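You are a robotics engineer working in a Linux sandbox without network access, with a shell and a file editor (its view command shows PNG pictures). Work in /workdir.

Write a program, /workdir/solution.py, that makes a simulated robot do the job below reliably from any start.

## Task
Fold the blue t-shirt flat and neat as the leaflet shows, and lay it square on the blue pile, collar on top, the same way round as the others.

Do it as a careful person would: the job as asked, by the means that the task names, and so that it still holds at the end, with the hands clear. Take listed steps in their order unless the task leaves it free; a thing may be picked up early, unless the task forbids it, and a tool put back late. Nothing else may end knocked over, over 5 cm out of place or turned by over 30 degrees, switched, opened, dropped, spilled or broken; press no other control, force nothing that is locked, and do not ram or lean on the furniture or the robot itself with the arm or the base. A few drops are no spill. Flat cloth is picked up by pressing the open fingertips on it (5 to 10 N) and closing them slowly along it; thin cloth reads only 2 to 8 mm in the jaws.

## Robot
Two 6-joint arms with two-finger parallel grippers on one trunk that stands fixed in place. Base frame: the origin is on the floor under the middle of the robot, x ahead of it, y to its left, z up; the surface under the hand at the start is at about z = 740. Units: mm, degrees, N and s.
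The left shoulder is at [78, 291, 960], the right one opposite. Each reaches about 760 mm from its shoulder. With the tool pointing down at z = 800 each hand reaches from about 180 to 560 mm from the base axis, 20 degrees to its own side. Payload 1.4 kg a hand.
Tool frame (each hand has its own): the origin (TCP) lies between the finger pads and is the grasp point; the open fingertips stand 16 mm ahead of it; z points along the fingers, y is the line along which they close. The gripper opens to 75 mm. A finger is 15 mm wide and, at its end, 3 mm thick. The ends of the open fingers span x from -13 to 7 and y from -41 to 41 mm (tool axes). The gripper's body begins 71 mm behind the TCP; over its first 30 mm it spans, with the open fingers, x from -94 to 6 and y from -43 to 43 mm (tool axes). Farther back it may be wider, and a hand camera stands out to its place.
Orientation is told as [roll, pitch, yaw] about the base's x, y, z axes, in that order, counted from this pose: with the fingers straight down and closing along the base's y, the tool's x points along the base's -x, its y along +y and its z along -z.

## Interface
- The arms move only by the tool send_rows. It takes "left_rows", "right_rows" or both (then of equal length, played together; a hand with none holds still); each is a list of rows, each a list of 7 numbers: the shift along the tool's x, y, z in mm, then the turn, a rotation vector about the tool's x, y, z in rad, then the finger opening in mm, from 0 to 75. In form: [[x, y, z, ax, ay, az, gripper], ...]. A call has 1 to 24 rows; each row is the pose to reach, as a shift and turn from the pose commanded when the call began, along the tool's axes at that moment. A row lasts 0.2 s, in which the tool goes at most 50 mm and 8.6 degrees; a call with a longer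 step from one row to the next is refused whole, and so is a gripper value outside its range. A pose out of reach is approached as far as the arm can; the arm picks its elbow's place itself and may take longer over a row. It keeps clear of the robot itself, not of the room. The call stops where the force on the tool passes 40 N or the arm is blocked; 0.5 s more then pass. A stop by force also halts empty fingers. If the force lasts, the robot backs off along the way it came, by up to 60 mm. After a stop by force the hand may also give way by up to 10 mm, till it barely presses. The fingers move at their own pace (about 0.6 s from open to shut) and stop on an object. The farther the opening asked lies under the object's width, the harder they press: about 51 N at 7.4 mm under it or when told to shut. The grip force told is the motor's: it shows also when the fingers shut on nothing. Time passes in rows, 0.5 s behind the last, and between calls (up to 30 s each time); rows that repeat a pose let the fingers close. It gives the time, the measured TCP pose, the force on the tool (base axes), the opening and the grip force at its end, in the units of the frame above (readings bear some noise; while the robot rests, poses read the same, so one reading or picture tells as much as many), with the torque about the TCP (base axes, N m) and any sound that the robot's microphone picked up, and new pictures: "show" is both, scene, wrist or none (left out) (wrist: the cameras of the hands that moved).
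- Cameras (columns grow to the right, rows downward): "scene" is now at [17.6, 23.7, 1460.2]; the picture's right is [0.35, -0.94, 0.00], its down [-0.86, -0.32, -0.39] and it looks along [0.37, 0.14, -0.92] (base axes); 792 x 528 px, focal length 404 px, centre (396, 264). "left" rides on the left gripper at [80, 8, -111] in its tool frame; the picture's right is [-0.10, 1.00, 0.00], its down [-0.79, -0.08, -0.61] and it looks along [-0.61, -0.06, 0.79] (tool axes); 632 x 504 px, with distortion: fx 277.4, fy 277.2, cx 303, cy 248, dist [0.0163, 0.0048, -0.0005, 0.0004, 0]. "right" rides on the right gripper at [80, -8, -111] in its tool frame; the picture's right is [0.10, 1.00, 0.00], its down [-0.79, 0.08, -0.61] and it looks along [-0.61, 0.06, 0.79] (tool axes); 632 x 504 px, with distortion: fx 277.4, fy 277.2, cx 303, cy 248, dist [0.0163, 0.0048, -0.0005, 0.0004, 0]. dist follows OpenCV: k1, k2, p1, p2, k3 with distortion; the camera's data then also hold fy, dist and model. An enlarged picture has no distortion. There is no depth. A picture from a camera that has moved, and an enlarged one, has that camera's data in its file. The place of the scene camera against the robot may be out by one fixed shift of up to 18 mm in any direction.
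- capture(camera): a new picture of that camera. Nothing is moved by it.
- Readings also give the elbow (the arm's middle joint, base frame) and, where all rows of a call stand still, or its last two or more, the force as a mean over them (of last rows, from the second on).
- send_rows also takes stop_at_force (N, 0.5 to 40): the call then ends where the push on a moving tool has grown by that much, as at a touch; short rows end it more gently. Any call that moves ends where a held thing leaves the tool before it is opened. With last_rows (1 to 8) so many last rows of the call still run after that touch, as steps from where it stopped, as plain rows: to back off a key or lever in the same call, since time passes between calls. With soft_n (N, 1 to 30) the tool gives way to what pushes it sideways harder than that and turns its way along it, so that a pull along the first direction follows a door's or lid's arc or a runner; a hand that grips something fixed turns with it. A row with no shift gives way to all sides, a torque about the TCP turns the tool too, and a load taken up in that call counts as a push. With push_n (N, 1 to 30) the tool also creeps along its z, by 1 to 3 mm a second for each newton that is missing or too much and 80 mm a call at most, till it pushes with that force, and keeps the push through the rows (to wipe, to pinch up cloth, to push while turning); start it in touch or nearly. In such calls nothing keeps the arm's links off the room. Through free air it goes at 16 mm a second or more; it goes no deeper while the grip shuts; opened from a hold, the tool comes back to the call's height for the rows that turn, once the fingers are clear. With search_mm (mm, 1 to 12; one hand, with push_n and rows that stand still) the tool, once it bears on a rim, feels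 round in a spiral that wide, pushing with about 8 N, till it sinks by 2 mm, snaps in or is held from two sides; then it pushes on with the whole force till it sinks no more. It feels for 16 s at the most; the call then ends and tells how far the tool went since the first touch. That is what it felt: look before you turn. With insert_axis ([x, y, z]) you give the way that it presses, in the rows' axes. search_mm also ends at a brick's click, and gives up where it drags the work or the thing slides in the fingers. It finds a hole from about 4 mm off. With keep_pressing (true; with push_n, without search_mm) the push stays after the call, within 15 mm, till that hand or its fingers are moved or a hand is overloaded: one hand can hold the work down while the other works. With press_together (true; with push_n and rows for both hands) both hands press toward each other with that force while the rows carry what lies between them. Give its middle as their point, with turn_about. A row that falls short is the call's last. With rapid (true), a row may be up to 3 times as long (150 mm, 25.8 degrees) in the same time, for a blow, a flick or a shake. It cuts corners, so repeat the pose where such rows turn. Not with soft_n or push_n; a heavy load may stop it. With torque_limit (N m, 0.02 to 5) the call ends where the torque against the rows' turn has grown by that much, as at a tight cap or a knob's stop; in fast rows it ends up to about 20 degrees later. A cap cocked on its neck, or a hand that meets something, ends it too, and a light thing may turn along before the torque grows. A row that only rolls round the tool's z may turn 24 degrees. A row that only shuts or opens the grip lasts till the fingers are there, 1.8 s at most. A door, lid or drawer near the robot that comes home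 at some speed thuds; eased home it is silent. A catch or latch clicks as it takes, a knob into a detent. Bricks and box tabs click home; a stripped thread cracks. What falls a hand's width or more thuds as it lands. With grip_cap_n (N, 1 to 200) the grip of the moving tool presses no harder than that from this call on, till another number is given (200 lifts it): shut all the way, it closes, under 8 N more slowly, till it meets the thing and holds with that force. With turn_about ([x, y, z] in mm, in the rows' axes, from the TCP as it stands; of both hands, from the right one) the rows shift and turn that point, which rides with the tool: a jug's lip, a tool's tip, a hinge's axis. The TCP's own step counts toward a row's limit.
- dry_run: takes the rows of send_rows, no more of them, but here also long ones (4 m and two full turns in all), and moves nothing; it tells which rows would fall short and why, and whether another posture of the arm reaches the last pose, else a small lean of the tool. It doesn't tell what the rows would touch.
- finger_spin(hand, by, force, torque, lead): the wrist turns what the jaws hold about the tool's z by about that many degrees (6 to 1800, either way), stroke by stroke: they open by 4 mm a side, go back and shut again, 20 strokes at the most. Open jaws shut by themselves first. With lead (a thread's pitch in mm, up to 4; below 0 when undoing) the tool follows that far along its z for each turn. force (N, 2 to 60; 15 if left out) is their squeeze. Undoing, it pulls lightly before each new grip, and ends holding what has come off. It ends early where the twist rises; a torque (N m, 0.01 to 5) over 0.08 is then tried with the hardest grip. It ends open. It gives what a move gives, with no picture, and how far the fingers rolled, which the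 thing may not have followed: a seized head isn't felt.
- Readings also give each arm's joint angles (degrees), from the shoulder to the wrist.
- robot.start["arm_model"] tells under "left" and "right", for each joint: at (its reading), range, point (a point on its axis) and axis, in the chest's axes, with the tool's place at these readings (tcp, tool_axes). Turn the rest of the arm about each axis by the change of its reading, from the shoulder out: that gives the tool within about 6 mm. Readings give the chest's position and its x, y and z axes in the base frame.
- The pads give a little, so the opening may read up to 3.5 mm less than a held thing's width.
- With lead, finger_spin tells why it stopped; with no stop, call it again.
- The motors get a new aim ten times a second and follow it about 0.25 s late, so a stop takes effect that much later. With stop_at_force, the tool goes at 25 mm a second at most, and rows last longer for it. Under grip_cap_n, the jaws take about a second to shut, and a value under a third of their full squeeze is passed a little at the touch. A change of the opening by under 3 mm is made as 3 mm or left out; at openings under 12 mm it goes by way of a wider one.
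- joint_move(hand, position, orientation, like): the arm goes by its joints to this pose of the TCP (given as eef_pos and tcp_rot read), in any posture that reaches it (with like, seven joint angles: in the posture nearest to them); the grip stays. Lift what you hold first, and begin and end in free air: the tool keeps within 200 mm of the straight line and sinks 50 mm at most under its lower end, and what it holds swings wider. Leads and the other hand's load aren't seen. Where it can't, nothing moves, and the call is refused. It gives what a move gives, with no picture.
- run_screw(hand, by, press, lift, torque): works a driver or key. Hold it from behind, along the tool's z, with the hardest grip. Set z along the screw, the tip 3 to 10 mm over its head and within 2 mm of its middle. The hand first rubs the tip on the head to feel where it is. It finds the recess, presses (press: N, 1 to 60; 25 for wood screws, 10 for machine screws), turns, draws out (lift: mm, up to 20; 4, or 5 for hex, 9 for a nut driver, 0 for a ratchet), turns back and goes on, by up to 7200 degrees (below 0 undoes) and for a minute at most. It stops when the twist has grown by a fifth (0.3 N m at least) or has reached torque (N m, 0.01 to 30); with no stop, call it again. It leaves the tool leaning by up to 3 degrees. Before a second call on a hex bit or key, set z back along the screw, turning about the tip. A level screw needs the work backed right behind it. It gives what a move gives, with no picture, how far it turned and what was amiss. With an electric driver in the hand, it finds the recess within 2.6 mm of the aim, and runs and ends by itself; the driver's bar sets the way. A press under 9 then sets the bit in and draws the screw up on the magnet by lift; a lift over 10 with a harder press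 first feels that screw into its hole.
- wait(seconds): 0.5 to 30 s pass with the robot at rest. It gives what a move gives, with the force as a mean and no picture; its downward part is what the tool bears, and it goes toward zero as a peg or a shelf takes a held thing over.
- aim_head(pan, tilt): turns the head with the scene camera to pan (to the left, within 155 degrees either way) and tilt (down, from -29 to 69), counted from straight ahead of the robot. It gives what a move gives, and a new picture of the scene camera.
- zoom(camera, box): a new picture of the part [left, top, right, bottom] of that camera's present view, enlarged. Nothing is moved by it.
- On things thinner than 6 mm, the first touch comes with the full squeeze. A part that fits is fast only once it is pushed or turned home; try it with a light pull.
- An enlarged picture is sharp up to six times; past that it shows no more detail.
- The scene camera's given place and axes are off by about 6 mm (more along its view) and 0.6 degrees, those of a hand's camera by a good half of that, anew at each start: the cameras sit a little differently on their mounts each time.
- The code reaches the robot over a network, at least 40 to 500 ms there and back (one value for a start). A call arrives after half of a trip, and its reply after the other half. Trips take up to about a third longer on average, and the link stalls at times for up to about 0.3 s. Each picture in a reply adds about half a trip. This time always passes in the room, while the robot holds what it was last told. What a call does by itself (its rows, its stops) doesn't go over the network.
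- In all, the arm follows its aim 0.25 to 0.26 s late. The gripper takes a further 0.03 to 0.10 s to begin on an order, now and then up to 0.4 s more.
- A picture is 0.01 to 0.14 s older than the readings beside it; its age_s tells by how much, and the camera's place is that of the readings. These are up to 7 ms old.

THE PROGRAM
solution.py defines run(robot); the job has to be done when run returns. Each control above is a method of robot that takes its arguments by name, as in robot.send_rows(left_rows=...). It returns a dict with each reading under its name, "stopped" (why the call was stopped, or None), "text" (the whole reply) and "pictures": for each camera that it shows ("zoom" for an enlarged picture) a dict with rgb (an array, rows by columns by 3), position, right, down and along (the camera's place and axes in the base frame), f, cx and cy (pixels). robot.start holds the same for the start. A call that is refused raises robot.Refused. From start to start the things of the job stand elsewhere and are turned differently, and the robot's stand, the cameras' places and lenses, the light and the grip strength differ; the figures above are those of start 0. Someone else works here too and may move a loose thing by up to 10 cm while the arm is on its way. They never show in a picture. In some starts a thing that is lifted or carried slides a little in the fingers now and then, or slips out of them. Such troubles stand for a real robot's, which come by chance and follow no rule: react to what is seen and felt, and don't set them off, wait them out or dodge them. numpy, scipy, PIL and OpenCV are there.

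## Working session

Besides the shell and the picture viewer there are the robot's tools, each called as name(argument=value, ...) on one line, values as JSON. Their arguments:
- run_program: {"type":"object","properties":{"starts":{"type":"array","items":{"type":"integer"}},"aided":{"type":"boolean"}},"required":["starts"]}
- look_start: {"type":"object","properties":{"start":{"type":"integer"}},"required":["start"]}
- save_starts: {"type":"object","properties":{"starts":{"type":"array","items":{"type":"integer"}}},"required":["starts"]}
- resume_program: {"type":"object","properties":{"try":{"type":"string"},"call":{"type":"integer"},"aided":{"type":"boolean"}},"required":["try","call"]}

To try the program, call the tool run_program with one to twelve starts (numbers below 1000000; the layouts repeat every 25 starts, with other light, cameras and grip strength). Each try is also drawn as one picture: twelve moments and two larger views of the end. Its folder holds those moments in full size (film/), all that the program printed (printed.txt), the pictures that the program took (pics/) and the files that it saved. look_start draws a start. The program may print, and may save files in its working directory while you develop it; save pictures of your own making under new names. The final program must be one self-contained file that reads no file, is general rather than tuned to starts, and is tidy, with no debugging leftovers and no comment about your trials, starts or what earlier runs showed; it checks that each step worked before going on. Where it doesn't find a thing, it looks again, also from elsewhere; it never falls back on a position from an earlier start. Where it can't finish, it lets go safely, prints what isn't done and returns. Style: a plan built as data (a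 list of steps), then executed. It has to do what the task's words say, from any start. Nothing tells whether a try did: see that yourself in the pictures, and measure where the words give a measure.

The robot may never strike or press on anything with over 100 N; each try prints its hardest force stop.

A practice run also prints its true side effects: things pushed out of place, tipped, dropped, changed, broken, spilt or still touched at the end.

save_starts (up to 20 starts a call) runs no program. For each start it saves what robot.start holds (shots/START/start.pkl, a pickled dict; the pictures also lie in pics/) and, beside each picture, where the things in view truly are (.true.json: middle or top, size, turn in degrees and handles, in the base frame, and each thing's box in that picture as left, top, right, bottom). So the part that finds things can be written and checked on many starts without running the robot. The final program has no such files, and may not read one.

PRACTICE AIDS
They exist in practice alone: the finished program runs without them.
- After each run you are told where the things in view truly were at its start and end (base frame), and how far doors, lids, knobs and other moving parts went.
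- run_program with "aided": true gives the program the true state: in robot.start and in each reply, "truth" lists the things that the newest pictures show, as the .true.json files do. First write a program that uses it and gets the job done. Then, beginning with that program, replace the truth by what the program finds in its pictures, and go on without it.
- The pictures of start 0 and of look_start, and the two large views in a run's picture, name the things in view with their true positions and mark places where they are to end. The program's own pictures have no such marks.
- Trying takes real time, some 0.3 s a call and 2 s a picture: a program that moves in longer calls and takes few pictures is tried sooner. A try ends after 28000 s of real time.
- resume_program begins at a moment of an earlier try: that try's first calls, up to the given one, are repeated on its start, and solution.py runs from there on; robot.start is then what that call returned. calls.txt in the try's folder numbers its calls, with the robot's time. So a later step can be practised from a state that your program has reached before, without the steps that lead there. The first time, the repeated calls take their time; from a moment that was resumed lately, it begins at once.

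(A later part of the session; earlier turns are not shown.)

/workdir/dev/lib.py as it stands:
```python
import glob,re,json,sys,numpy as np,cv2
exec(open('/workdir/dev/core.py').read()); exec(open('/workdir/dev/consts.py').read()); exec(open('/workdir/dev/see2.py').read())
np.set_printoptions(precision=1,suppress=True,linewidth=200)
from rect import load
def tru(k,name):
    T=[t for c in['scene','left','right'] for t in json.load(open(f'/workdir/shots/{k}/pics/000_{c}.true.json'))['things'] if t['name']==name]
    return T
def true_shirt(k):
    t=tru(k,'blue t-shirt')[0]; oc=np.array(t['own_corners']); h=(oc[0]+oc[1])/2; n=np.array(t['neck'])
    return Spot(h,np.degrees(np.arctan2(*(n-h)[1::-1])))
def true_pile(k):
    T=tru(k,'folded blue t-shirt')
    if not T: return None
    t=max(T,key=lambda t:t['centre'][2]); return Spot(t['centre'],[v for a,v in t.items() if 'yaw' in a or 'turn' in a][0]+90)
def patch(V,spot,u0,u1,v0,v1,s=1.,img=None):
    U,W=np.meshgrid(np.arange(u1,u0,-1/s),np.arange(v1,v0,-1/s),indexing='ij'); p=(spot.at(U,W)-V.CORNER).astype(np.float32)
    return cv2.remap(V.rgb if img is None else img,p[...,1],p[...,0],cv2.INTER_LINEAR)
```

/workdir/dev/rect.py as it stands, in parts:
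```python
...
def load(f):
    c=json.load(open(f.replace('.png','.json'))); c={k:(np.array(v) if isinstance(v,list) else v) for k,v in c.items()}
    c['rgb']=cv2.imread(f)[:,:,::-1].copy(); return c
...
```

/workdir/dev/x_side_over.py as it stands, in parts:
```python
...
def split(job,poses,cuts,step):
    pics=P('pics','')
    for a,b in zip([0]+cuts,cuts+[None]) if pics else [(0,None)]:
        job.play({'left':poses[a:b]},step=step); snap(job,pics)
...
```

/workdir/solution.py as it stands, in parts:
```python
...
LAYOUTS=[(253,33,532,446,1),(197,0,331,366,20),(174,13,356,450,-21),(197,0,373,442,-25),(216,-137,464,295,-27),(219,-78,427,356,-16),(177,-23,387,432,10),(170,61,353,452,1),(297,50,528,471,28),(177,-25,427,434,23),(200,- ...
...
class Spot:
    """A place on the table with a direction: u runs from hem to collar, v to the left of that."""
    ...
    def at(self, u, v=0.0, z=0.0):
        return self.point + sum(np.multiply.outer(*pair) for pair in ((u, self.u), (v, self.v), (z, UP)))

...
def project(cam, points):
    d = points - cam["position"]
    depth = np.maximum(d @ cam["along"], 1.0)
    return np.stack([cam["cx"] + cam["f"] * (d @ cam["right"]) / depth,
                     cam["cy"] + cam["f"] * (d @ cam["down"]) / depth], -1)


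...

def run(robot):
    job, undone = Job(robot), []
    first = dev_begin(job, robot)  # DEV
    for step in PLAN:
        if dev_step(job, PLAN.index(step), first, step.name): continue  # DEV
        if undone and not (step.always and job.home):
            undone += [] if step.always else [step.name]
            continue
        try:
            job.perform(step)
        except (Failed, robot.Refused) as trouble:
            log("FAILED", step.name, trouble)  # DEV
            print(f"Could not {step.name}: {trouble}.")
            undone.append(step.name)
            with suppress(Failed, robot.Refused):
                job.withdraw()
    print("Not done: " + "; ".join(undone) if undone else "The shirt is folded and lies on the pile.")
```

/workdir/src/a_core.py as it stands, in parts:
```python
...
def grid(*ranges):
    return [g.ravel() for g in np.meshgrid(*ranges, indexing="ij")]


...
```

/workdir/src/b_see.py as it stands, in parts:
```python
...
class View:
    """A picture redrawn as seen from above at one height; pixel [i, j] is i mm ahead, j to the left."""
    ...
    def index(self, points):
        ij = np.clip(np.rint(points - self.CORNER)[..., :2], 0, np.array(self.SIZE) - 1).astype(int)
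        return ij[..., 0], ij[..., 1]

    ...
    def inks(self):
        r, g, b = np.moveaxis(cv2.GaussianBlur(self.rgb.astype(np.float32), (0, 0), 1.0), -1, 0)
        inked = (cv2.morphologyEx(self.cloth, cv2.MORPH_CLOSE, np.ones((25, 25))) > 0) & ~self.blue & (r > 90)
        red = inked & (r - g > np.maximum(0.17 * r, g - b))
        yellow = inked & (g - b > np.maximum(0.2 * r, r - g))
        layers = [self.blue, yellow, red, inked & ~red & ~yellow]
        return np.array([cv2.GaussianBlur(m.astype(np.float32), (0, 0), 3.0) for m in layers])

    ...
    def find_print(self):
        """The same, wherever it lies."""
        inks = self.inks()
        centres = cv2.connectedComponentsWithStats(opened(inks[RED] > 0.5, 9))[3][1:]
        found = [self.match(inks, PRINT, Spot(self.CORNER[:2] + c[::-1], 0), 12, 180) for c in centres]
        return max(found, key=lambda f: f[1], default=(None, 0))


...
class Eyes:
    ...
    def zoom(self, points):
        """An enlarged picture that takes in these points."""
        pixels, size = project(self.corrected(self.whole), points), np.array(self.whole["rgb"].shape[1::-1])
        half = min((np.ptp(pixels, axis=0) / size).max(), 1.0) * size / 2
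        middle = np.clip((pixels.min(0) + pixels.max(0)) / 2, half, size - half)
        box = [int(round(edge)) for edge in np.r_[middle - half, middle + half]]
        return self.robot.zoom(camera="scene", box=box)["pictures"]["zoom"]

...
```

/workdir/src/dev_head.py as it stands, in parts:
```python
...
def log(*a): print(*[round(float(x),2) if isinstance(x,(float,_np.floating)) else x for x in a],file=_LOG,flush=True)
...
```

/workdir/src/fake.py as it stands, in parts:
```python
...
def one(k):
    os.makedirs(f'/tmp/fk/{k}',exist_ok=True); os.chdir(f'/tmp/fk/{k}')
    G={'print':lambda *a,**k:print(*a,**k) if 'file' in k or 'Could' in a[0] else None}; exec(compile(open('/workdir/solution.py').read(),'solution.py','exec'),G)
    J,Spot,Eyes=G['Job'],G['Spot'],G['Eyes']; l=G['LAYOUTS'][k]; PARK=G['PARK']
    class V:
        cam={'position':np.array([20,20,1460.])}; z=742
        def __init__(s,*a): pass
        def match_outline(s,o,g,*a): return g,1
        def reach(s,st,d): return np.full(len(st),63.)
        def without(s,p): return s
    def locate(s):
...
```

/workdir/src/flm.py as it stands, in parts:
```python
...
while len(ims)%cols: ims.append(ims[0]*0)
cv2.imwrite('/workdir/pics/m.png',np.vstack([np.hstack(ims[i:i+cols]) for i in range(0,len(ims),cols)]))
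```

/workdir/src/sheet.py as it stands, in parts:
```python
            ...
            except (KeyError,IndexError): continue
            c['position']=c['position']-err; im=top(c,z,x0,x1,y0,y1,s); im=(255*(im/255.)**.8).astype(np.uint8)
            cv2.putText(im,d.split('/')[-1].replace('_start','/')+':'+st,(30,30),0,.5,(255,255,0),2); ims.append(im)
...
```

```bash
cd /workdir/runs/046_start177; ls film pics | head -60; python3 - <<'E'
import cv2,glob,numpy as np
fs=sorted(glob.glob('film/*'))
ims=[cv2.imread(f) for f in fs]; print([ (f[5:],i.shape) for f,i in zip(fs,ims)][:3])
t=[]
for f,i in zip(fs,ims):
    c=cv2.resize(i[:260,:400],(480,312)); cv2.putText(c,f[5:],(2,300),0,0.6,(0,0,255),2); t.append(c)
t=t[:12]
cv2.imwrite('/workdir/pics/m.png',np.vstack([np.hstack(t[k:k+4]) for k in (0,4,8)]))
E
```

```text
film:
00_0s.png
01_15s.png
02_31s.png
03_52s.png
04_73s.png
05_90s.png
06_105s.png
07_128s.png
08_162s.png
09_192s.png
10_232s.png
11_272s.png

pics:
000_left.json
000_left.png
000_right.json
000_right.png
000_scene.json
000_scene.png
002_scene.json
002_scene.png
003_zoom.json
003_zoom.png
006_zoom.json
006_zoom.png
007_zoom.json
007_zoom.png
009_left.json
009_left.png
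019_right.json
019_right.png
035_zoom.json
035_zoom.png
045_zoom.json
045_zoom.png
048_right.json
048_right.png
056_left.json
056_left.png
073_zoom.json
073_zoom.png
083_zoom.json
083_zoom.png
086_left.json
086_left.png
086_right.json
086_right.png
101_zoom.json
101_zoom.png
107_zoom.json
107_zoom.png
119_zoom.json
119_zoom.png
131_zoom.json
131_zoom.png
132_zoom.json
132_zoom.png
134_zoom.json
[('00_0s.png', (400, 640, 3)), ('01_15s.png', (400, 640, 3)), ('02_31s.png', (400, 640, 3))]
```

View /workdir/pics/m.png

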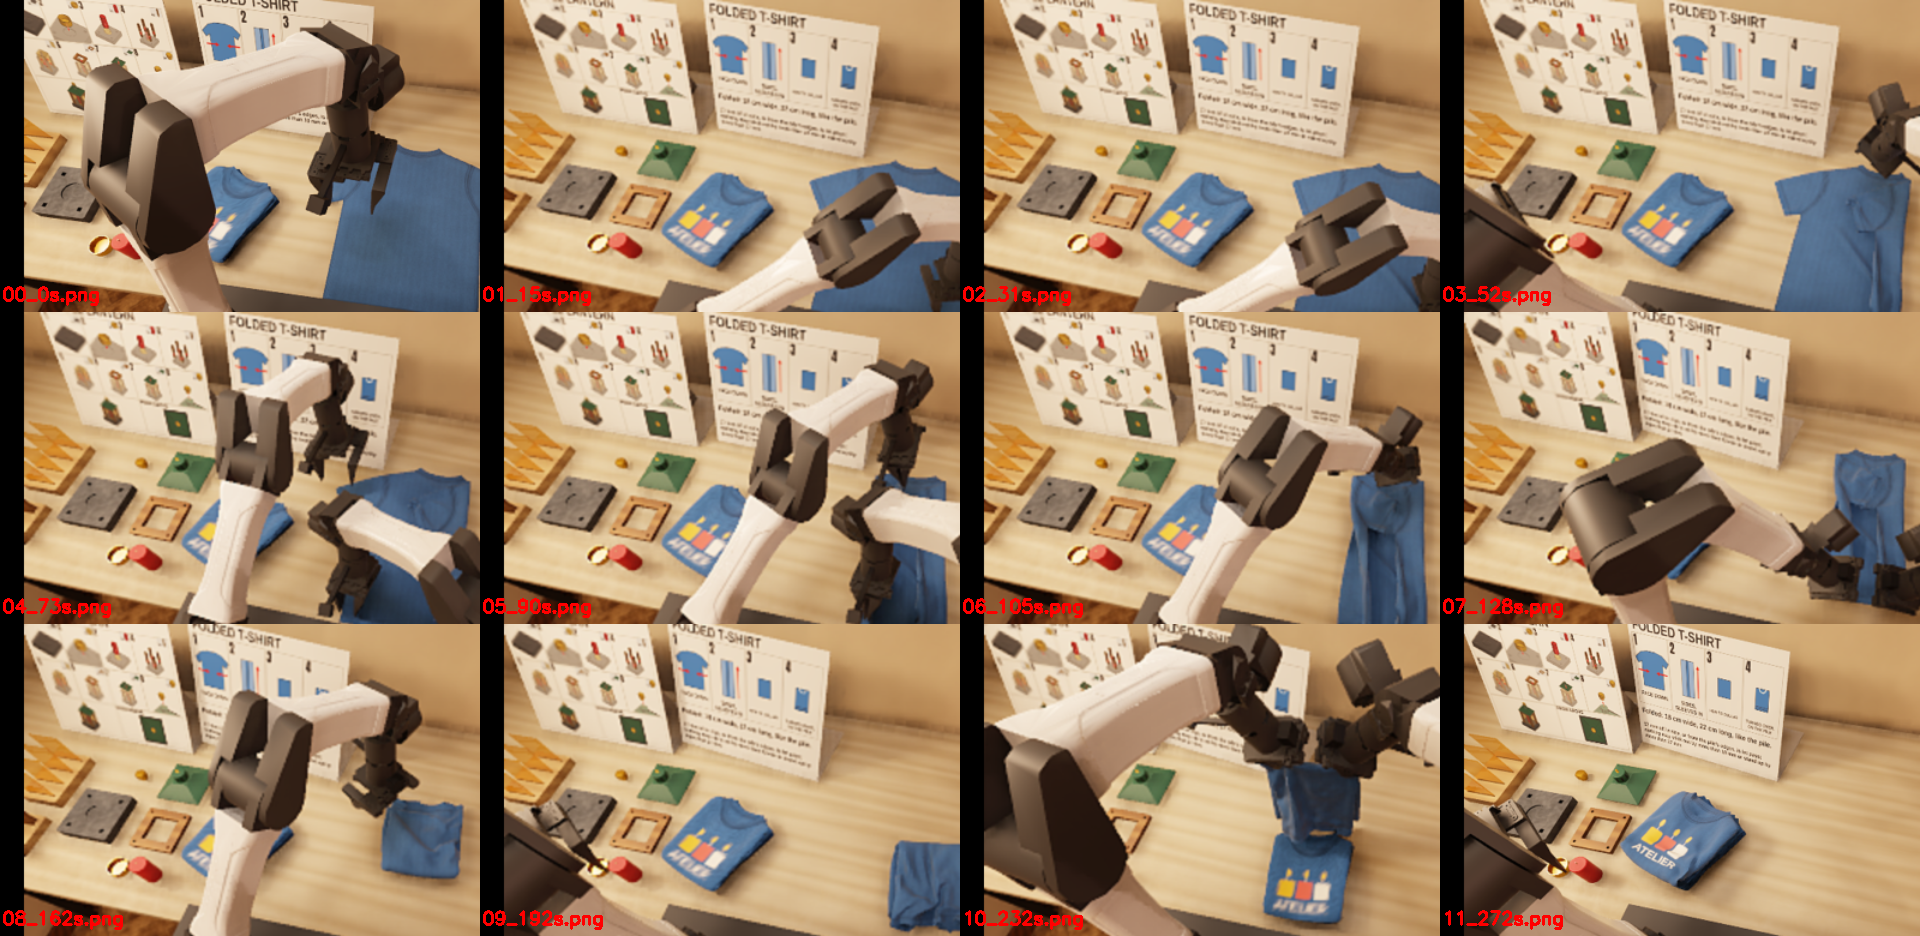

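```bash
cd /workdir/src; sed -n '/STEP 5/,/STEP 6/p' ../runs/046_start177/log.txt | cut -c1-170 | grep -v TRUTH; python3 - <<'E'
import json,glob,re
for k in range(25):
    o={}
    for f in glob.glob(f'/workdir/shots/{k}/pics/*.true.json'):
        d=json.load(open(f)); d=d if isinstance(d,list) else d.get('things',d)
        for t in d:
            if 'leaflet' in t['name']: o[t['name']]=(t.get('centre'),t.get('size'),t.get('yaw'),t.get('tilt'))
    print(k,o)
E
grep LAYOUTS= dev_head.py
```

```text
STEP 5 make room at the hem call 58 t 99.8
drag left 71.42 room 11.0
  t=104.8 l aim [581.8  25.3 790. ] err [-0.4 -1.2  3.3] ori [-80.  27.  30.] F [-2.4, 1.3, 0.7] gap 0.0
  t=105.8 l aim [581.8  25.3 749. ] err [ 0.5 -1.9  5.2] ori [-80.  27.  31.] F [-1.6, 1.6, 1.7] gap 0.0
  t=106.6 l aim [581.8  25.3 745.5] err [ 3.6 -3.2  7.9] ori [-80.  28.  32.] F [-1.9, 0.9, 4.2] gap 0.0
  t=107.4 l aim [581.8  25.3 743.8] err [ 5.1 -3.8  9.6] ori [-81.  28.  32.] F [-1.6, 0.3, 5.5] gap 0.0
  t=110.1 l aim [656.8  33.6 743.8] err [ 6.4 -3.9  9.7] ori [-81.  28.  32.] F [-3.6, 1.4, 4.0] gap 0.0
course left [0. 0. 0.] room 34
  t=111.5 l aim [656.8  33.6 798.8] err [-0.7  0.8 -1.1] ori [-80.  27.  30.] F [-0.5, 0.3, 0.1] gap 0.0
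  t=116.4 l aim [130. 520. 965.] err [-0.2 -0.6  0.3] ori [60. -0. -0.] F [0.0, 1.3, 0.6] gap 0.0
zoom call 66 make room at the hem
strip Spot((262.3,-6.1),5.3) length 422.86 off -9.66 0.88 [191. 192. 193. 191. 189. 185. 182. 178. 175. 172. 171. 178. 181. 186. 188.]
STEP 6 fold the hem to the collar call 66 t 116.4
0 {}
1 {}
2 {}
3 {}
4 {}
5 {}
6 {}
7 {}
8 {}
9 {}
10 {}
11 {'leaflet': ([725.0, 355.0, 873.0], [420.0, 193.0, 265.0], -90.0, 0)}
12 {}
13 {}
14 {}
15 {}
16 {}
17 {}
18 {}
19 {}
20 {}
21 {'leaflet': ([718.0, 356.0, 873.0], [420.0, 193.0, 265.0], -89.0, 0)}
22 {}
23 {'leaflet': ([716.0, 412.0, 873.0], [420.0, 193.0, 265.0], -92.0, 0)}
24 {}
LAYOUTS=[(253,33,532,446,1),(197,0,331,366,20),(174,13,356,450,-21),(197,0,373,442,-25),(216,-137,464,295,-27),(219,-78,427,356,-16),(177,-23,387,432,10),(170,61,353,452,1),(297,50,528,471,28),(177,-25,427,434,23),(200,-157,385,347,-13),(197,0,345,402,12),(297,100,468,488,30),(176,24,374,436,-11),(297,100,423,475,0),(225,-54,470,322,16),(197,0,400,425,-18),(266,63,397,413,-6),(200,46,376,472,-17),(178,-51,327,365,-23),(180,-54,367,316,12),(197,0,407,397,-10),(247,50,467,448,24),(172,48,348,474,10),(222,120,407,493,19)]
```

```bash
cd /workdir/src; cat lib.py sheet.py; python3 - <<'E'
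import glob,json,cv2,numpy as np,os,sys
sys.path.insert(0,'/workdir/src')
os.chdir('/tmp')
exec(open('/workdir/solution.py').read().split('def run(')[0])
ANG=[5.4,-0.1,0.2,-0.1,-0.7,2.2,-0.9,-1.1,0.1,-0.1,3.6,-0.1,-0.1,-0.3,-0.1,-1.4,0.1,-2.2,1.5,-0.9,-0.5,0.1,0.1,1.4,-1.9]
T=[]
for k in range(25):
    ds=[d for d in sorted(glob.glob('/workdir/runs/0[34]*_start*')) if int(d.split('start')[1])%25==k and os.path.exists(d+'/pics/002_scene.png')]
    if not ds: T.append(np.zeros((300,380,3),np.uint8)); continue
    d=ds[-1]; j=json.load(open(d+'/pics/002_scene.json')); im=cv2.imread(d+'/pics/002_scene.png')
    cam={a:np.array(j[a]) for a in ('position','right','down','along','f','cx','cy')}
    l=LAYOUTS[k]; s=Spot(l[:2],0)
    u,v=np.meshgrid(np.arange(650,350,-1.),np.arange(380,0,-1.),indexing='ij')
    px=project(cam,s.at(u,v)).astype(np.float32); t=cv2.remap(im,px[...,0],px[...,1],cv2.INTER_LINEAR)
    cv2.line(t,(380-135,0),(380-135,300),(0,0,255)); cv2.line(t,(0,650-434),(380,650-434),(0,0,255)); cv2.putText(t,str(k),(5,290),0,0.8,(0,0,255),2); T.append(t)
cv2.imwrite('/workdir/pics/m.png',np.vstack([np.hstack(T[k:k+5]) for k in range(0,25,5)]))
E
```

```text
import os,sys,numpy as np,cv2
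_d=os.getcwd(); os.chdir('/tmp')
exec(open('/workdir/src/dev_head.py').read()+''.join(open('/workdir/src/'+f).read() for f in('a_core.py','b_see.py','c_job.py')),globals())
os.chdir(_d)
"""sheet.py RUN steps(comma; step index[:nth zoom]) x0 x1 y0 y1 scale cols z [starts]  -- top views of the zooms taken in those steps"""
import sys,glob,re,cv2,numpy as np
sys.path.insert(0,'/workdir/dev'); from rect import load,top
def zooms(d):
    out={}; step=None; fs=sorted(glob.glob(d+'/pics/*zoom.png')); i=0; err=np.zeros(3)
    for l in open(d+'/log.txt'):
        if l.startswith('STEP'):
            step=int(l.split()[1])
            if 'error [' in l: err=np.array(l.split('error [')[1].split(']')[0].split(),float)
        if l.startswith('zoom call'):
            if i<len(fs): out.setdefault(step,[]).append(fs[i])
            i+=1
    return out,err
def dirs(runs,starts=None):
    ds=[d for r in runs.split(',') for d in sorted(glob.glob(f'/workdir/runs/{r}_*'),key=lambda d:int(d.split('start')[1]))]
    return [d for d in ds if not starts or d.split('start')[1] in starts.split(',')]
if __name__=='__main__':
    x0,x1,y0,y1=map(int,sys.argv[3:7]); s=float(sys.argv[7]); cols=int(sys.argv[8]); z=float(sys.argv[9]); ims=[]
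    for d in dirs(sys.argv[1],sys.argv[10] if len(sys.argv)>10 else None):
        Z,err=zooms(d)
        for st in sys.argv[2].split(','):
            k,n=(list(map(int,st.split(':')))+[0])[:2]
            try: c=load(Z[k][n])
            except (KeyError,IndexError): continue
            c['position']=c['position']-err; im=top(c,z,x0,x1,y0,y1,s); im=(255*(im/255.)**.8).astype(np.uint8)
            cv2.putText(im,d.split('/')[-1].replace('_start','/')+':'+st,(30,30),0,.5,(255,255,0),2); ims.append(im)
    while len(ims)%cols: ims.append(ims[0]*0)
    cv2.imwrite('/workdir/pics/m.png',np.vstack([np.hstack(ims[i:i+cols]) for i in range(0,len(ims),cols)])[:,:,::-1])
```

View /workdir/pics/m.png

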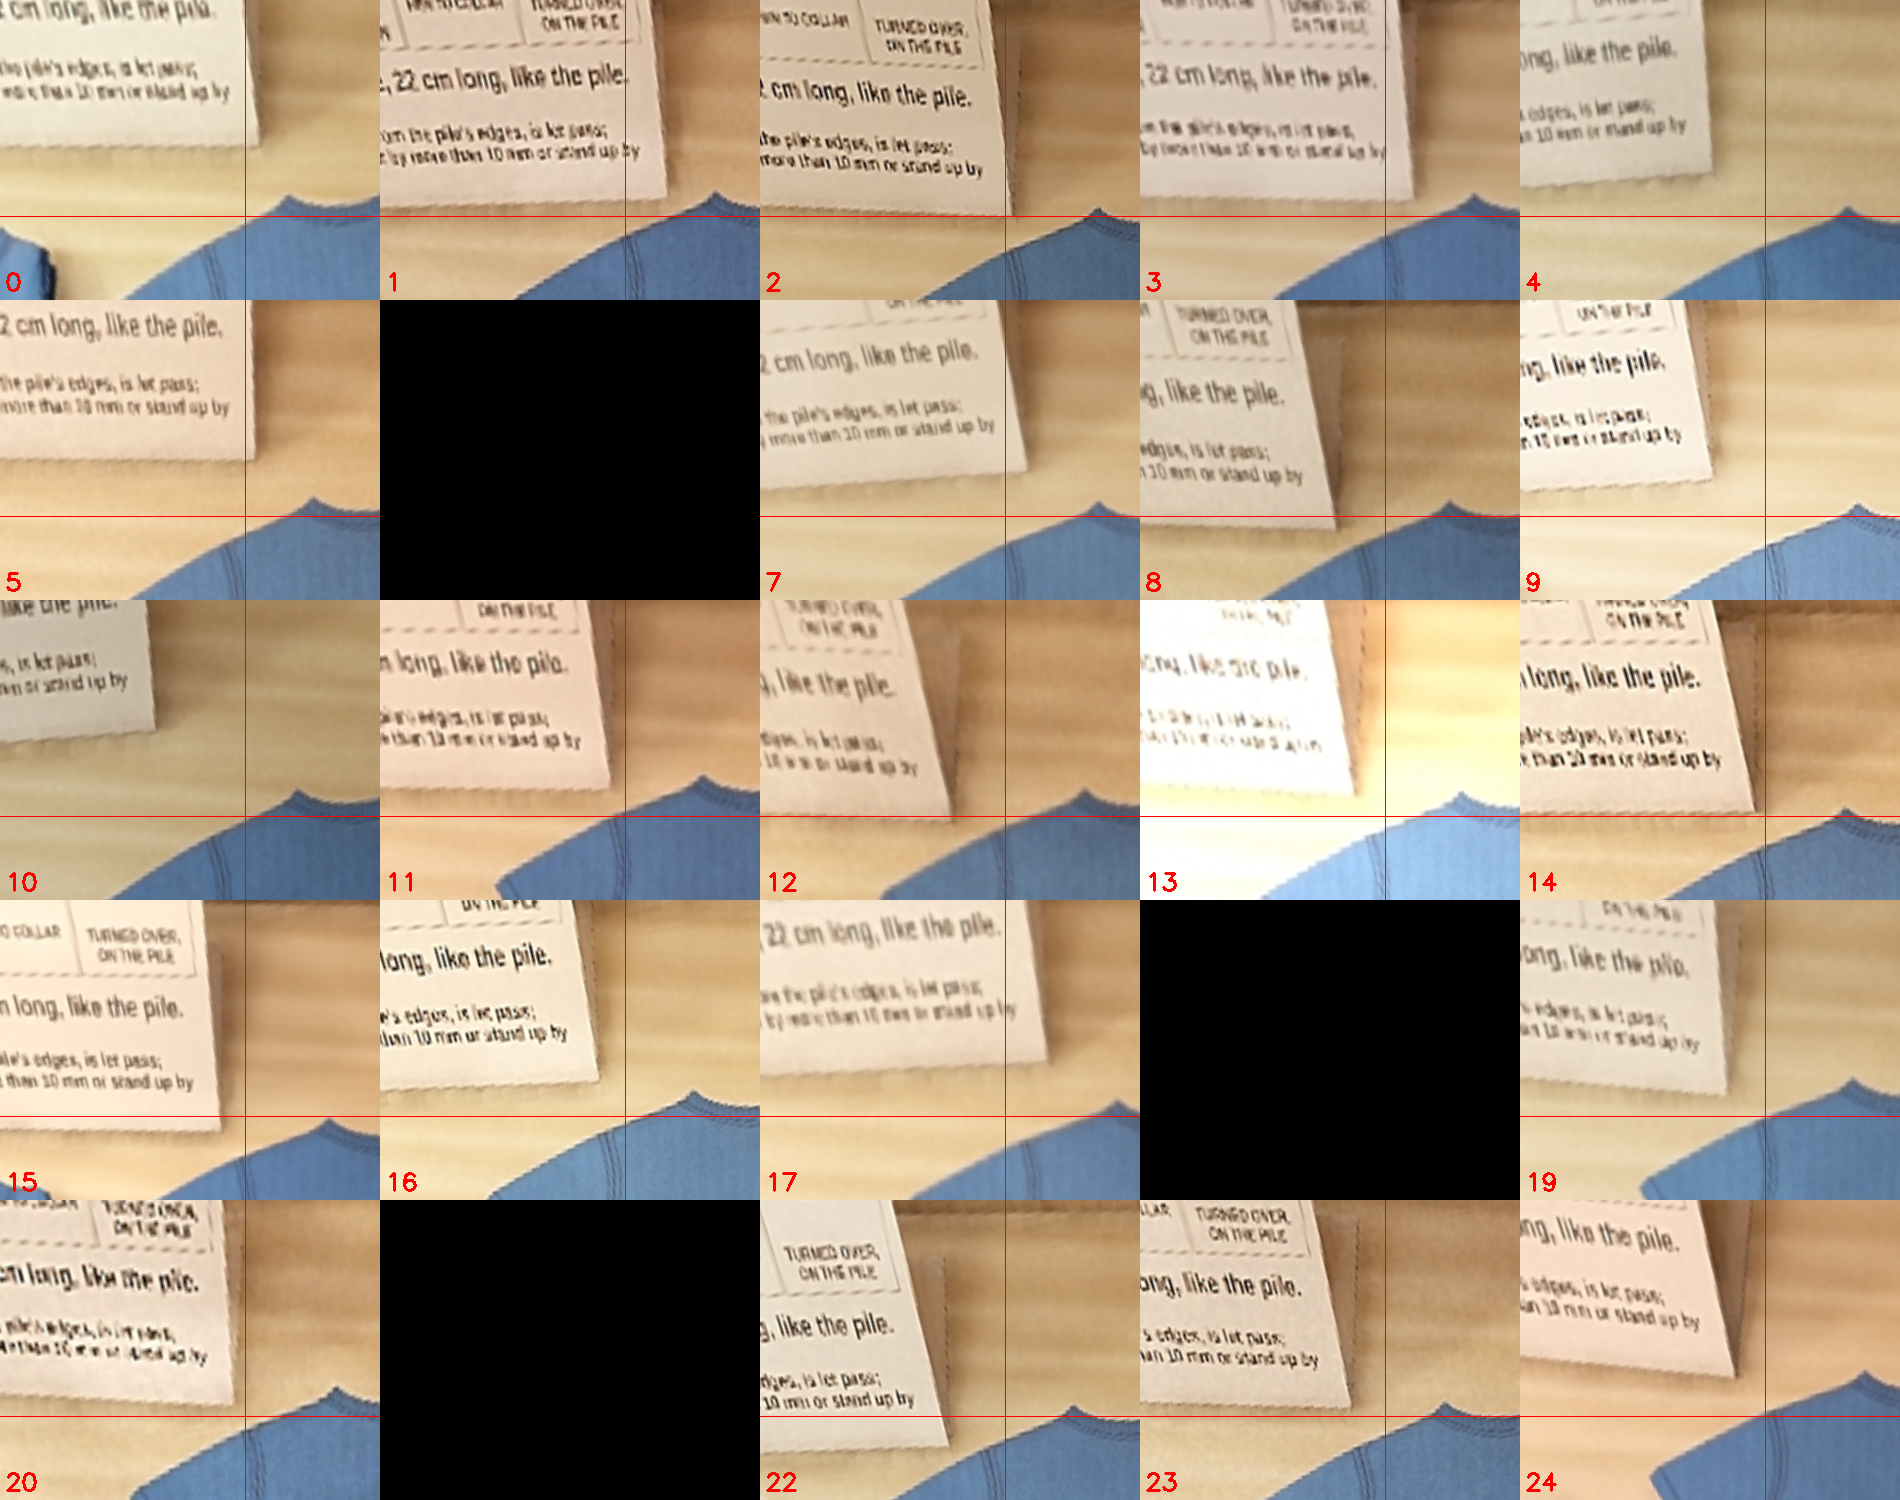

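```bash
cd /workdir/src; cat > pr.py <<'E'
from lib import *
import glob,json
sys.path.insert(0,'/workdir/dev'); from rect import load
fs=sorted(glob.glob('/workdir/runs/046_start188/pics/*zoom.png'))[:3]
T=[]
for f in fs:
    c=load(f); v=View(c,42); ink=v.inks(); crop=lambda a:a[380:140:-1,1120:880:-1]
    print(f,v.find_print()); T.append(np.hstack([crop(v.rgb),crop((255*np.stack([ink[2]+ink[1]+ink[3],ink[1]+ink[3],ink[0]+ink[3]],-1).clip(0,1)).astype(np.uint8))]))
    s=Spot((333,447),-11)
    for n,p in (('y',s.at(0,41)),('r',s.at(0,0)),('w',s.at(0,-41)),('b',s.at(-24,20)),('table',s.at(0,-150))): print(' ',n,v.rgb[v.index(p)],end='')
    print()
cv2.imwrite('/workdir/pics/m.png',np.hstack(T)[:,:,::-1])
E
python3 pr.py
```

```text
/workdir/runs/046_start188/pics/003_zoom.png (None, 0)
  y [254 254 138]  r [255 215 178]  w [255 255 254]  b [199 211 213]  table [255 255 210]
/workdir/runs/046_start188/pics/005_zoom.png (None, 0)
  y [255 254 162]  r [254 227 193]  w [254 254 254]  b [171 194 222]  table [255 255 226]
/workdir/runs/046_start188/pics/007_zoom.png (Spot((326.2,446.0),-10.5), 0.70322454)
  y [255 255 140]  r [254 213 177]  w [255 255 255]  b [251 252 204]  table [255 255 207]
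```

```bash
cd /workdir/src; cat > pr.py <<'E'
from lib import *
import glob,json,re,pickle
sys.path.insert(0,'/workdir/dev'); from rect import load
S={}
for d in sorted(glob.glob('/workdir/runs/0*_start*')):
    if not os.path.exists(d+'/log.txt'): continue
    L=open(d+'/log.txt').read(); m=re.search(r'STEP 0.*?\npile Spot\(\((\S+),(\S+)\),(\S+)\)',L,re.S); fs=sorted(glob.glob(d+'/pics/*zoom.png'))
    if m and fs: S[int(d.split('start')[1])]=(fs[0],[float(x) for x in m.groups()])
pickle.dump(S,open('/tmp/prints.pkl','wb'))
R=[]
for k,(f,p) in sorted(S.items()):
    v=View(load(f),42); s=Spot(p[:2],p[2]); g=lambda u,w:np.median(v.rgb[v.index(s.at(*grid(np.arange(-8,9,2.)+u,np.arange(-8,9,2.)+w)))],0)
    Y,Rd,W,B=g(0,41),g(0,0),g(0,-41),g(85,0); R.append((k,W,Y/W,Rd/W,B,g(0,-190)))
R.sort(key=lambda r:-r[3][1]/r[3][0])
np.set_printoptions(precision=2)
print(len(R))
for r in R[:8]+R[-4:]: print(*r)
print('Y',np.min([r[2] for r in R],0),np.max([r[2] for r in R],0))
R.sort(key=lambda r:(r[4][2]-r[4][0])/(r[4][2]+r[4][0]+25))
for r in R[:5]: print(r[0],r[4],round((r[4][2]-r[4][0])/(r[4][2]+r[4][0]+25),3),r[5])
R.sort(key=lambda r:r[1][0])
for r in R[:4]: print(*r)
E
python3 pr.py
```

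```text
68
188 [255. 255. 255.] [1.   1.   0.54] [1.   0.84 0.7 ] [138. 176. 215.] [255. 255. 228.]
100 [242. 234. 222.] [0.99 0.92 0.52] [1.   0.68 0.61] [113. 137. 165.] [107. 134. 165.]
8 [249. 237. 222.] [0.99 0.92 0.5 ] [0.99 0.68 0.6 ] [120. 144. 168.] [224. 201. 167.]
109 [251. 245. 234.] [0.99 0.92 0.52] [0.99 0.68 0.61] [111. 140. 175.] [234. 214. 177.]
128 [230. 227. 210.] [0.99 0.92 0.43] [0.99 0.65 0.56] [ 83. 118. 146.] [206. 190. 150.]
158 [247. 234. 216.] [0.98 0.9  0.44] [0.99 0.65 0.56] [115. 137. 159.] [217. 190. 155.]
103 [234. 222. 210.] [0.98 0.89 0.36] [1.   0.64 0.56] [ 82. 111. 146.] [210. 186. 153.]
145 [243. 228. 213.] [0.99 0.91 0.44] [0.99 0.64 0.55] [ 97. 120. 150.] [223. 194. 152.]
153 [221. 202. 180.] [0.98 0.84 0.21] [1.   0.52 0.42] [ 63.  82. 106.] [189. 154. 113.]
11 [254. 232. 209.] [0.98 0.84 0.22] [0.98 0.51 0.44] [ 80. 101. 133.] [221. 182. 139.]
165 [255. 255. 237.] [1.   0.86 0.24] [1.   0.51 0.43] [ 90. 121. 159.] [ 94. 124. 164.]
124 [202. 192. 176.] [0.96 0.8  0.2 ] [0.98 0.49 0.41] [ 68.  87. 113.] [178. 153. 118.]
Y [0.96 0.8  0.2 ] [1.01 1.   0.54]
158 [115. 137. 159.] 0.147 [217. 190. 155.]
137 [119. 138. 166.] 0.152 [235. 205. 165.]
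8 [120. 144. 168.] 0.153 [224. 201. 167.]
187 [ 98. 116. 139.] 0.156 [217. 185. 142.]
112 [106. 125. 150.] 0.157 [210. 184. 146.]
102 [171. 166. 153.] [0.96 0.84 0.22] [0.98 0.53 0.43] [51. 74. 99.] [150. 135. 105.]
124 [202. 192. 176.] [0.96 0.8  0.2 ] [0.98 0.49 0.41] [ 68.  87. 113.] [178. 153. 118.]
15 [215. 209. 199.] [0.99 0.89 0.41] [0.99 0.62 0.54] [ 90. 115. 145.] [ 92. 117. 147.]
153 [221. 202. 180.] [0.98 0.84 0.21] [1.   0.52 0.42] [ 63.  82. 106.] [189. 154. 113.]
```

```bash
cd /workdir/src; cat pin.py; sed -n '/STEP 6/,/STEP 7/p' ../runs/046_start178/log.txt | grep -v TRUTH | cut -c1-140 | awk 'NR<=75' | grep -v " l aim"
```

```text
import sys,re
from sheet import *
# pin.py RUN steps : one line per pinch
for d in dirs(sys.argv[1],sys.argv[3] if len(sys.argv)>3 else None):
    step=None; prev={}
    for l in open(d+'/log.txt'):
        if l.startswith('STEP'): step=l.split()[1]
        m=re.match(r'  t=(\S+) (\w) aim \[(.*?)\] err \[(.*?)\] ori \[(.*?)\] F \[(.*?)\] gap (\S+)',l)
        if m:
            h=m[2]; r=dict(aim=np.array(m[3].split(),float),err=np.array(m[4].split(),float),ori=m[5].replace('.','').split(),F=np.array(m[6].split(','),float),gap=float(m[7]))
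            p=prev.get(h)
            if p and p['gap']>20 and r['gap']<9 and r['aim'][2]<775 and step in sys.argv[2].split(','):
                print(d.split('start')[1].rjust(3),step,h,'xy',p['aim'][:2].round(),'z',p['aim'][2].round(),'meas',(p['aim'][2]+p['err'][2]).round(1),'F',p['F'][2],'ori',*p['ori'],'-> F',r['F'][2],'err',r['err'].round(),'gap',r['gap'])
            prev[h]=r
STEP 6 fold the hem to the collar call 70 t 112.8
  t=118.0 r aim [262.4 -67.2 804. ] err [-1.9  0.8 -0.4] ori [92. 30. -7.] F [0.3, 0.6, -0.1] gap 74.9
  t=119.0 r aim [262.4 -67.2 777.4] err [-0.6  0.9  0.9] ori [92. 29. -7.] F [0.1, -0.1, 0.7] gap 74.9
sighted left [10. -6.  0.] 0.44 h 3
sighted right [  7. -28.   0.] 0.39 h 3
  t=120.5 r aim [269.4 -95.2 756.2] err [-0.3 -0.6 -0.1] ori [92. 30. -7.] F [-1.1, 0.3, 0.0] gap 36.0
  t=121.3 r aim [269.4 -95.2 754.2] err [-0.8 -0.3 -0.4] ori [92. 30. -7.] F [0.0, -0.1, 0.3] gap 36.0
  t=122.2 r aim [269.4 -95.2 752.2] err [-1.  -0.5 -0.3] ori [92. 30. -7.] F [-0.9, -0.6, 1.1] gap 36.0
  t=123.0 r aim [269.4 -95.2 750.2] err [-0.7 -0.2 -0.5] ori [92. 30. -7.] F [-0.8, 0.2, 1.0] gap 36.0
  t=123.8 r aim [269.4 -95.2 748.2] err [-0.3 -0.4 -0.4] ori [92. 30. -7.] F [0.7, 0.0, 0.7] gap 36.0
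  t=124.7 r aim [269.4 -95.2 746.2] err [ 0.3 -0.7  0.9] ori [92. 30. -7.] F [-0.3, 0.2, 0.6] gap 36.0
  t=125.5 r aim [269.4 -95.2 744.2] err [ 0.6 -0.8  0.2] ori [92. 30. -7.] F [-0.2, -0.5, 1.6] gap 36.0
  t=126.3 r aim [269.4 -95.2 742.2] err [0.1 0.7 0.4] ori [92. 30. -7.] F [-0.3, -0.1, 0.9] gap 36.0
  t=127.2 r aim [269.4 -95.2 740.2] err [-0.7 -0.1  0.3] ori [92. 30. -7.] F [0.0, -0.3, 1.1] gap 36.0
  t=128.0 r aim [269.4 -95.2 738.2] err [-0.1 -0.3  0.7] ori [92. 30. -7.] F [-0.6, 0.1, 0.2] gap 36.0
  t=128.8 r aim [269.4 -95.2 736.2] err [-0.  -0.5  0.4] ori [92. 30. -7.] F [-0.1, 0.0, 0.3] gap 36.0
  t=129.7 r aim [269.4 -95.2 734.2] err [ 0.3 -1.  -0.1] ori [92. 30. -7.] F [0.3, -0.4, -0.1] gap 36.0
  t=130.5 r aim [269.4 -95.2 732.2] err [-0.4 -0.4  1.4] ori [92. 30. -7.] F [-2.0, -5.2, 12.1] gap 36.0
sighted left [10. -7.  0.] 0.44 h 0.8
sighted right [  6. -20.   0.] 0.4 h -10.76
  t=131.4 r aim [269.4 -95.2 754.2] err [ 0.1 -0.7  1.5] ori [92. 30. -7.] F [0.6, 0.3, -1.1] gap 36.0
  t=132.7 r aim [268.4 -87.2 756.2] err [ 1.6 -0.4  2.3] ori [92. 30. -7.] F [-0.2, 0.0, -0.1] gap 36.0
  t=133.5 r aim [268.4 -87.2 754.2] err [ 1.1 -0.5  2.1] ori [92. 30. -7.] F [-0.4, 0.0, 1.6] gap 36.0
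  t=134.3 r aim [268.4 -87.2 752.2] err [ 0.8 -0.4  1.1] ori [92. 30. -7.] F [-0.3, -0.3, 0.9] gap 36.0
  t=135.2 r aim [268.4 -87.2 750.2] err [ 0.7 -0.1  0.8] ori [92. 30. -7.] F [0.8, -1.2, 0.6] gap 36.0
  t=136.0 r aim [268.4 -87.2 748.2] err [ 0.5 -0.9  0.9] ori [92. 30. -7.] F [0.1, 0.3, 0.0] gap 36.0
  t=136.8 r aim [268.4 -87.2 746.2] err [-0.5  0.2  1.1] ori [92. 30. -7.] F [-0.7, -0.6, 0.6] gap 36.0
  t=137.7 r aim [268.4 -87.2 744.2] err [ 0.4  0.3 -0.6] ori [92. 30. -7.] F [-0.2, -0.2, 0.7] gap 36.0
  t=138.5 r aim [268.4 -87.2 742.2] err [-0.2  1.2  0.1] ori [92. 30. -7.] F [0.3, -0.1, 1.0] gap 36.0
  t=139.3 r aim [268.4 -87.2 740.2] err [-0.1  1.  -0.7] ori [92. 30. -7.] F [0.6, -0.4, 1.2] gap 36.0
  t=140.2 r aim [268.4 -87.2 738.2] err [-0.4  0.2 -0.1] ori [92. 30. -7.] F [-0.1, 0.4, 0.0] gap 36.0
  t=141.0 r aim [268.4 -87.2 736.2] err [-0.2  0.2  0.1] ori [92. 30. -7.] F [-0.8, 0.1, 0.5] gap 36.0
  t=141.9 r aim [268.4 -87.2 734.2] err [-0.4 -1.1  0.3] ori [92. 30. -7.] F [-0.1, 1.0, 1.0] gap 36.0
  t=142.7 r aim [268.4 -87.2 732.2] err [-0.5 -1.2  1.1] ori [92. 30. -7.] F [-2.4, -4.5, 9.4] gap 36.0
  t=144.7 r aim [249.2 -87.8 732.4] err [0. 0. 0.] ori [87. 31.  3.] F [-1.4, -3.0, 6.3] gap 0.0
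> stopped in row 7 (right hand): the force on the tool passed its limit at 48 N (the readings are from after the stop); the commanded pose i
  t=148.0 r aim [286.4 -87.7 732.3] err [-33.2   1.3   4. ] ori [80. 31. 14.] F [-10.0, -2.3, 14.1] gap 0.0
MISSED ['right']
  t=149.2 r aim [286.4 -87.7 768.3] err [ 1.3 -0.3 -0.6] ori [86. 31.  2.] F [0.3, 1.0, -0.6] gap 25.1
  t=150.5 r aim [262.4 -67.2 775.4] err [1.9 1.7 1.1] ori [ 94.  29. -12.] F [0.2, 0.5, 0.4] gap 74.9
sighted right [  7. -26.   0.] 0.27 h 3
  t=151.8 r aim [269.4 -93.2 757.4] err [ 2.7  0.4 -0.7] ori [ 94.  29. -12.] F [-0.3, -0.1, 1.1] gap 35.6
  t=152.6 r aim [269.4 -93.2 755.4] err [ 2.4  0.9 -0.6] ori [ 94.  29. -12.] F [-0.5, -0.1, 1.1] gap 35.6
  t=153.5 r aim [269.4 -93.2 753.4] err [ 2.4  0.5 -0.3] ori [ 94.  29. -12.] F [0.2, -0.4, 0.6] gap 35.6
  t=154.3 r aim [269.4 -93.2 751.4] err [ 2.5  0.  -0.2] ori [ 94.  29. -12.] F [0.2, 0.6, 0.7] gap 35.6
  t=155.1 r aim [269.4 -93.2 749.4] err [ 3.1 -0.3 -0.4] ori [ 94.  29. -12.] F [-1.0, -0.2, 0.5] gap 35.6
  t=156.0 r aim [269.4 -93.2 747.4] err [ 4.1 -0.6 -0.6] ori [ 94.  29. -12.] F [0.1, -0.3, 1.5] gap 35.6
  t=156.8 r aim [269.4 -93.2 745.4] err [ 4.2 -1.  -0.7] ori [ 94.  29. -12.] F [0.2, 0.6, 1.0] gap 35.6
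  t=157.7 r aim [269.4 -93.2 743.4] err [ 4.6 -1.5 -0.8] ori [ 94.  29. -12.] F [-0.7, -0.1, 0.9] gap 35.6
  t=158.5 r aim [269.4 -93.2 741.4] err [ 4.5 -1.6 -1.2] ori [ 94.  29. -12.] F [-0.8, -0.4, 0.5] gap 35.6
  t=159.3 r aim [269.4 -93.2 739.4] err [ 4.7 -1.9 -0.9] ori [ 94.  29. -12.] F [-0.3, 0.6, 0.3] gap 35.6
  t=160.2 r aim [269.4 -93.2 737.4] err [ 3.8 -1.7 -1.3] ori [ 94.  29. -12.] F [-0.1, 0.1, 0.9] gap 35.6
  t=161.2 r aim [269.4 -93.2 735.4] err [ 3.8 -1.5 -0.7] ori [ 94.  29. -12.] F [-0.3, 0.1, 0.5] gap 35.6
  t=162.1 r aim [269.4 -93.2 733.4] err [ 3.7 -1.4 -0.3] ori [ 94.  29. -12.] F [-3.2, -3.9, 9.5] gap 35.6
sighted right [  7. -20.   0.] 0.36 h -12.47
  t=162.9 r aim [269.4 -93.2 755.4] err [ 4.1 -2.1 -0.6] ori [ 94.  29. -12.] F [0.3, -0.8, -1.1] gap 35.6
  t=164.2 r aim [269.4 -87.2 757.4] err [ 4.3 -1.1 -0.9] ori [ 94.  29. -12.] F [0.0, 0.4, 1.0] gap 35.6
  t=165.0 r aim [269.4 -87.2 755.4] err [ 4.3 -0.3  0. ] ori [ 94.  29. -12.] F [-0.7, -0.5, 0.2] gap 35.6
  t=165.8 r aim [269.4 -87.2 753.4] err [ 4.2 -1.1 -0.4] ori [ 94.  29. -12.] F [-1.0, 1.0, 0.1] gap 35.6
  t=166.7 r aim [269.4 -87.2 751.4] err [ 4.9 -1.5 -0.3] ori [ 94.  29. -12.] F [0.2, 0.2, 0.6] gap 35.6
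  t=167.5 r aim [269.4 -87.2 749.4] err [ 4.5 -1.7  0.1] ori [ 94.  29. -12.] F [0.3, -0.4, 0.3] gap 35.6
  t=168.3 r aim [269.4 -87.2 747.4] err [ 4.1 -1.7 -0.6] ori [ 94.  29. -12.] F [-0.9, -1.0, 1.0] gap 35.6
  t=169.2 r aim [269.4 -87.2 745.4] err [ 3.8 -2.1 -1. ] ori [ 94.  29. -12.] F [0.1, 1.1, 1.5] gap 35.6
  t=170.0 r aim [269.4 -87.2 743.4] err [ 4.5 -2.3 -1.8] ori [ 94.  29. -12.] F [0.0, 0.5, 0.4] gap 35.6
```

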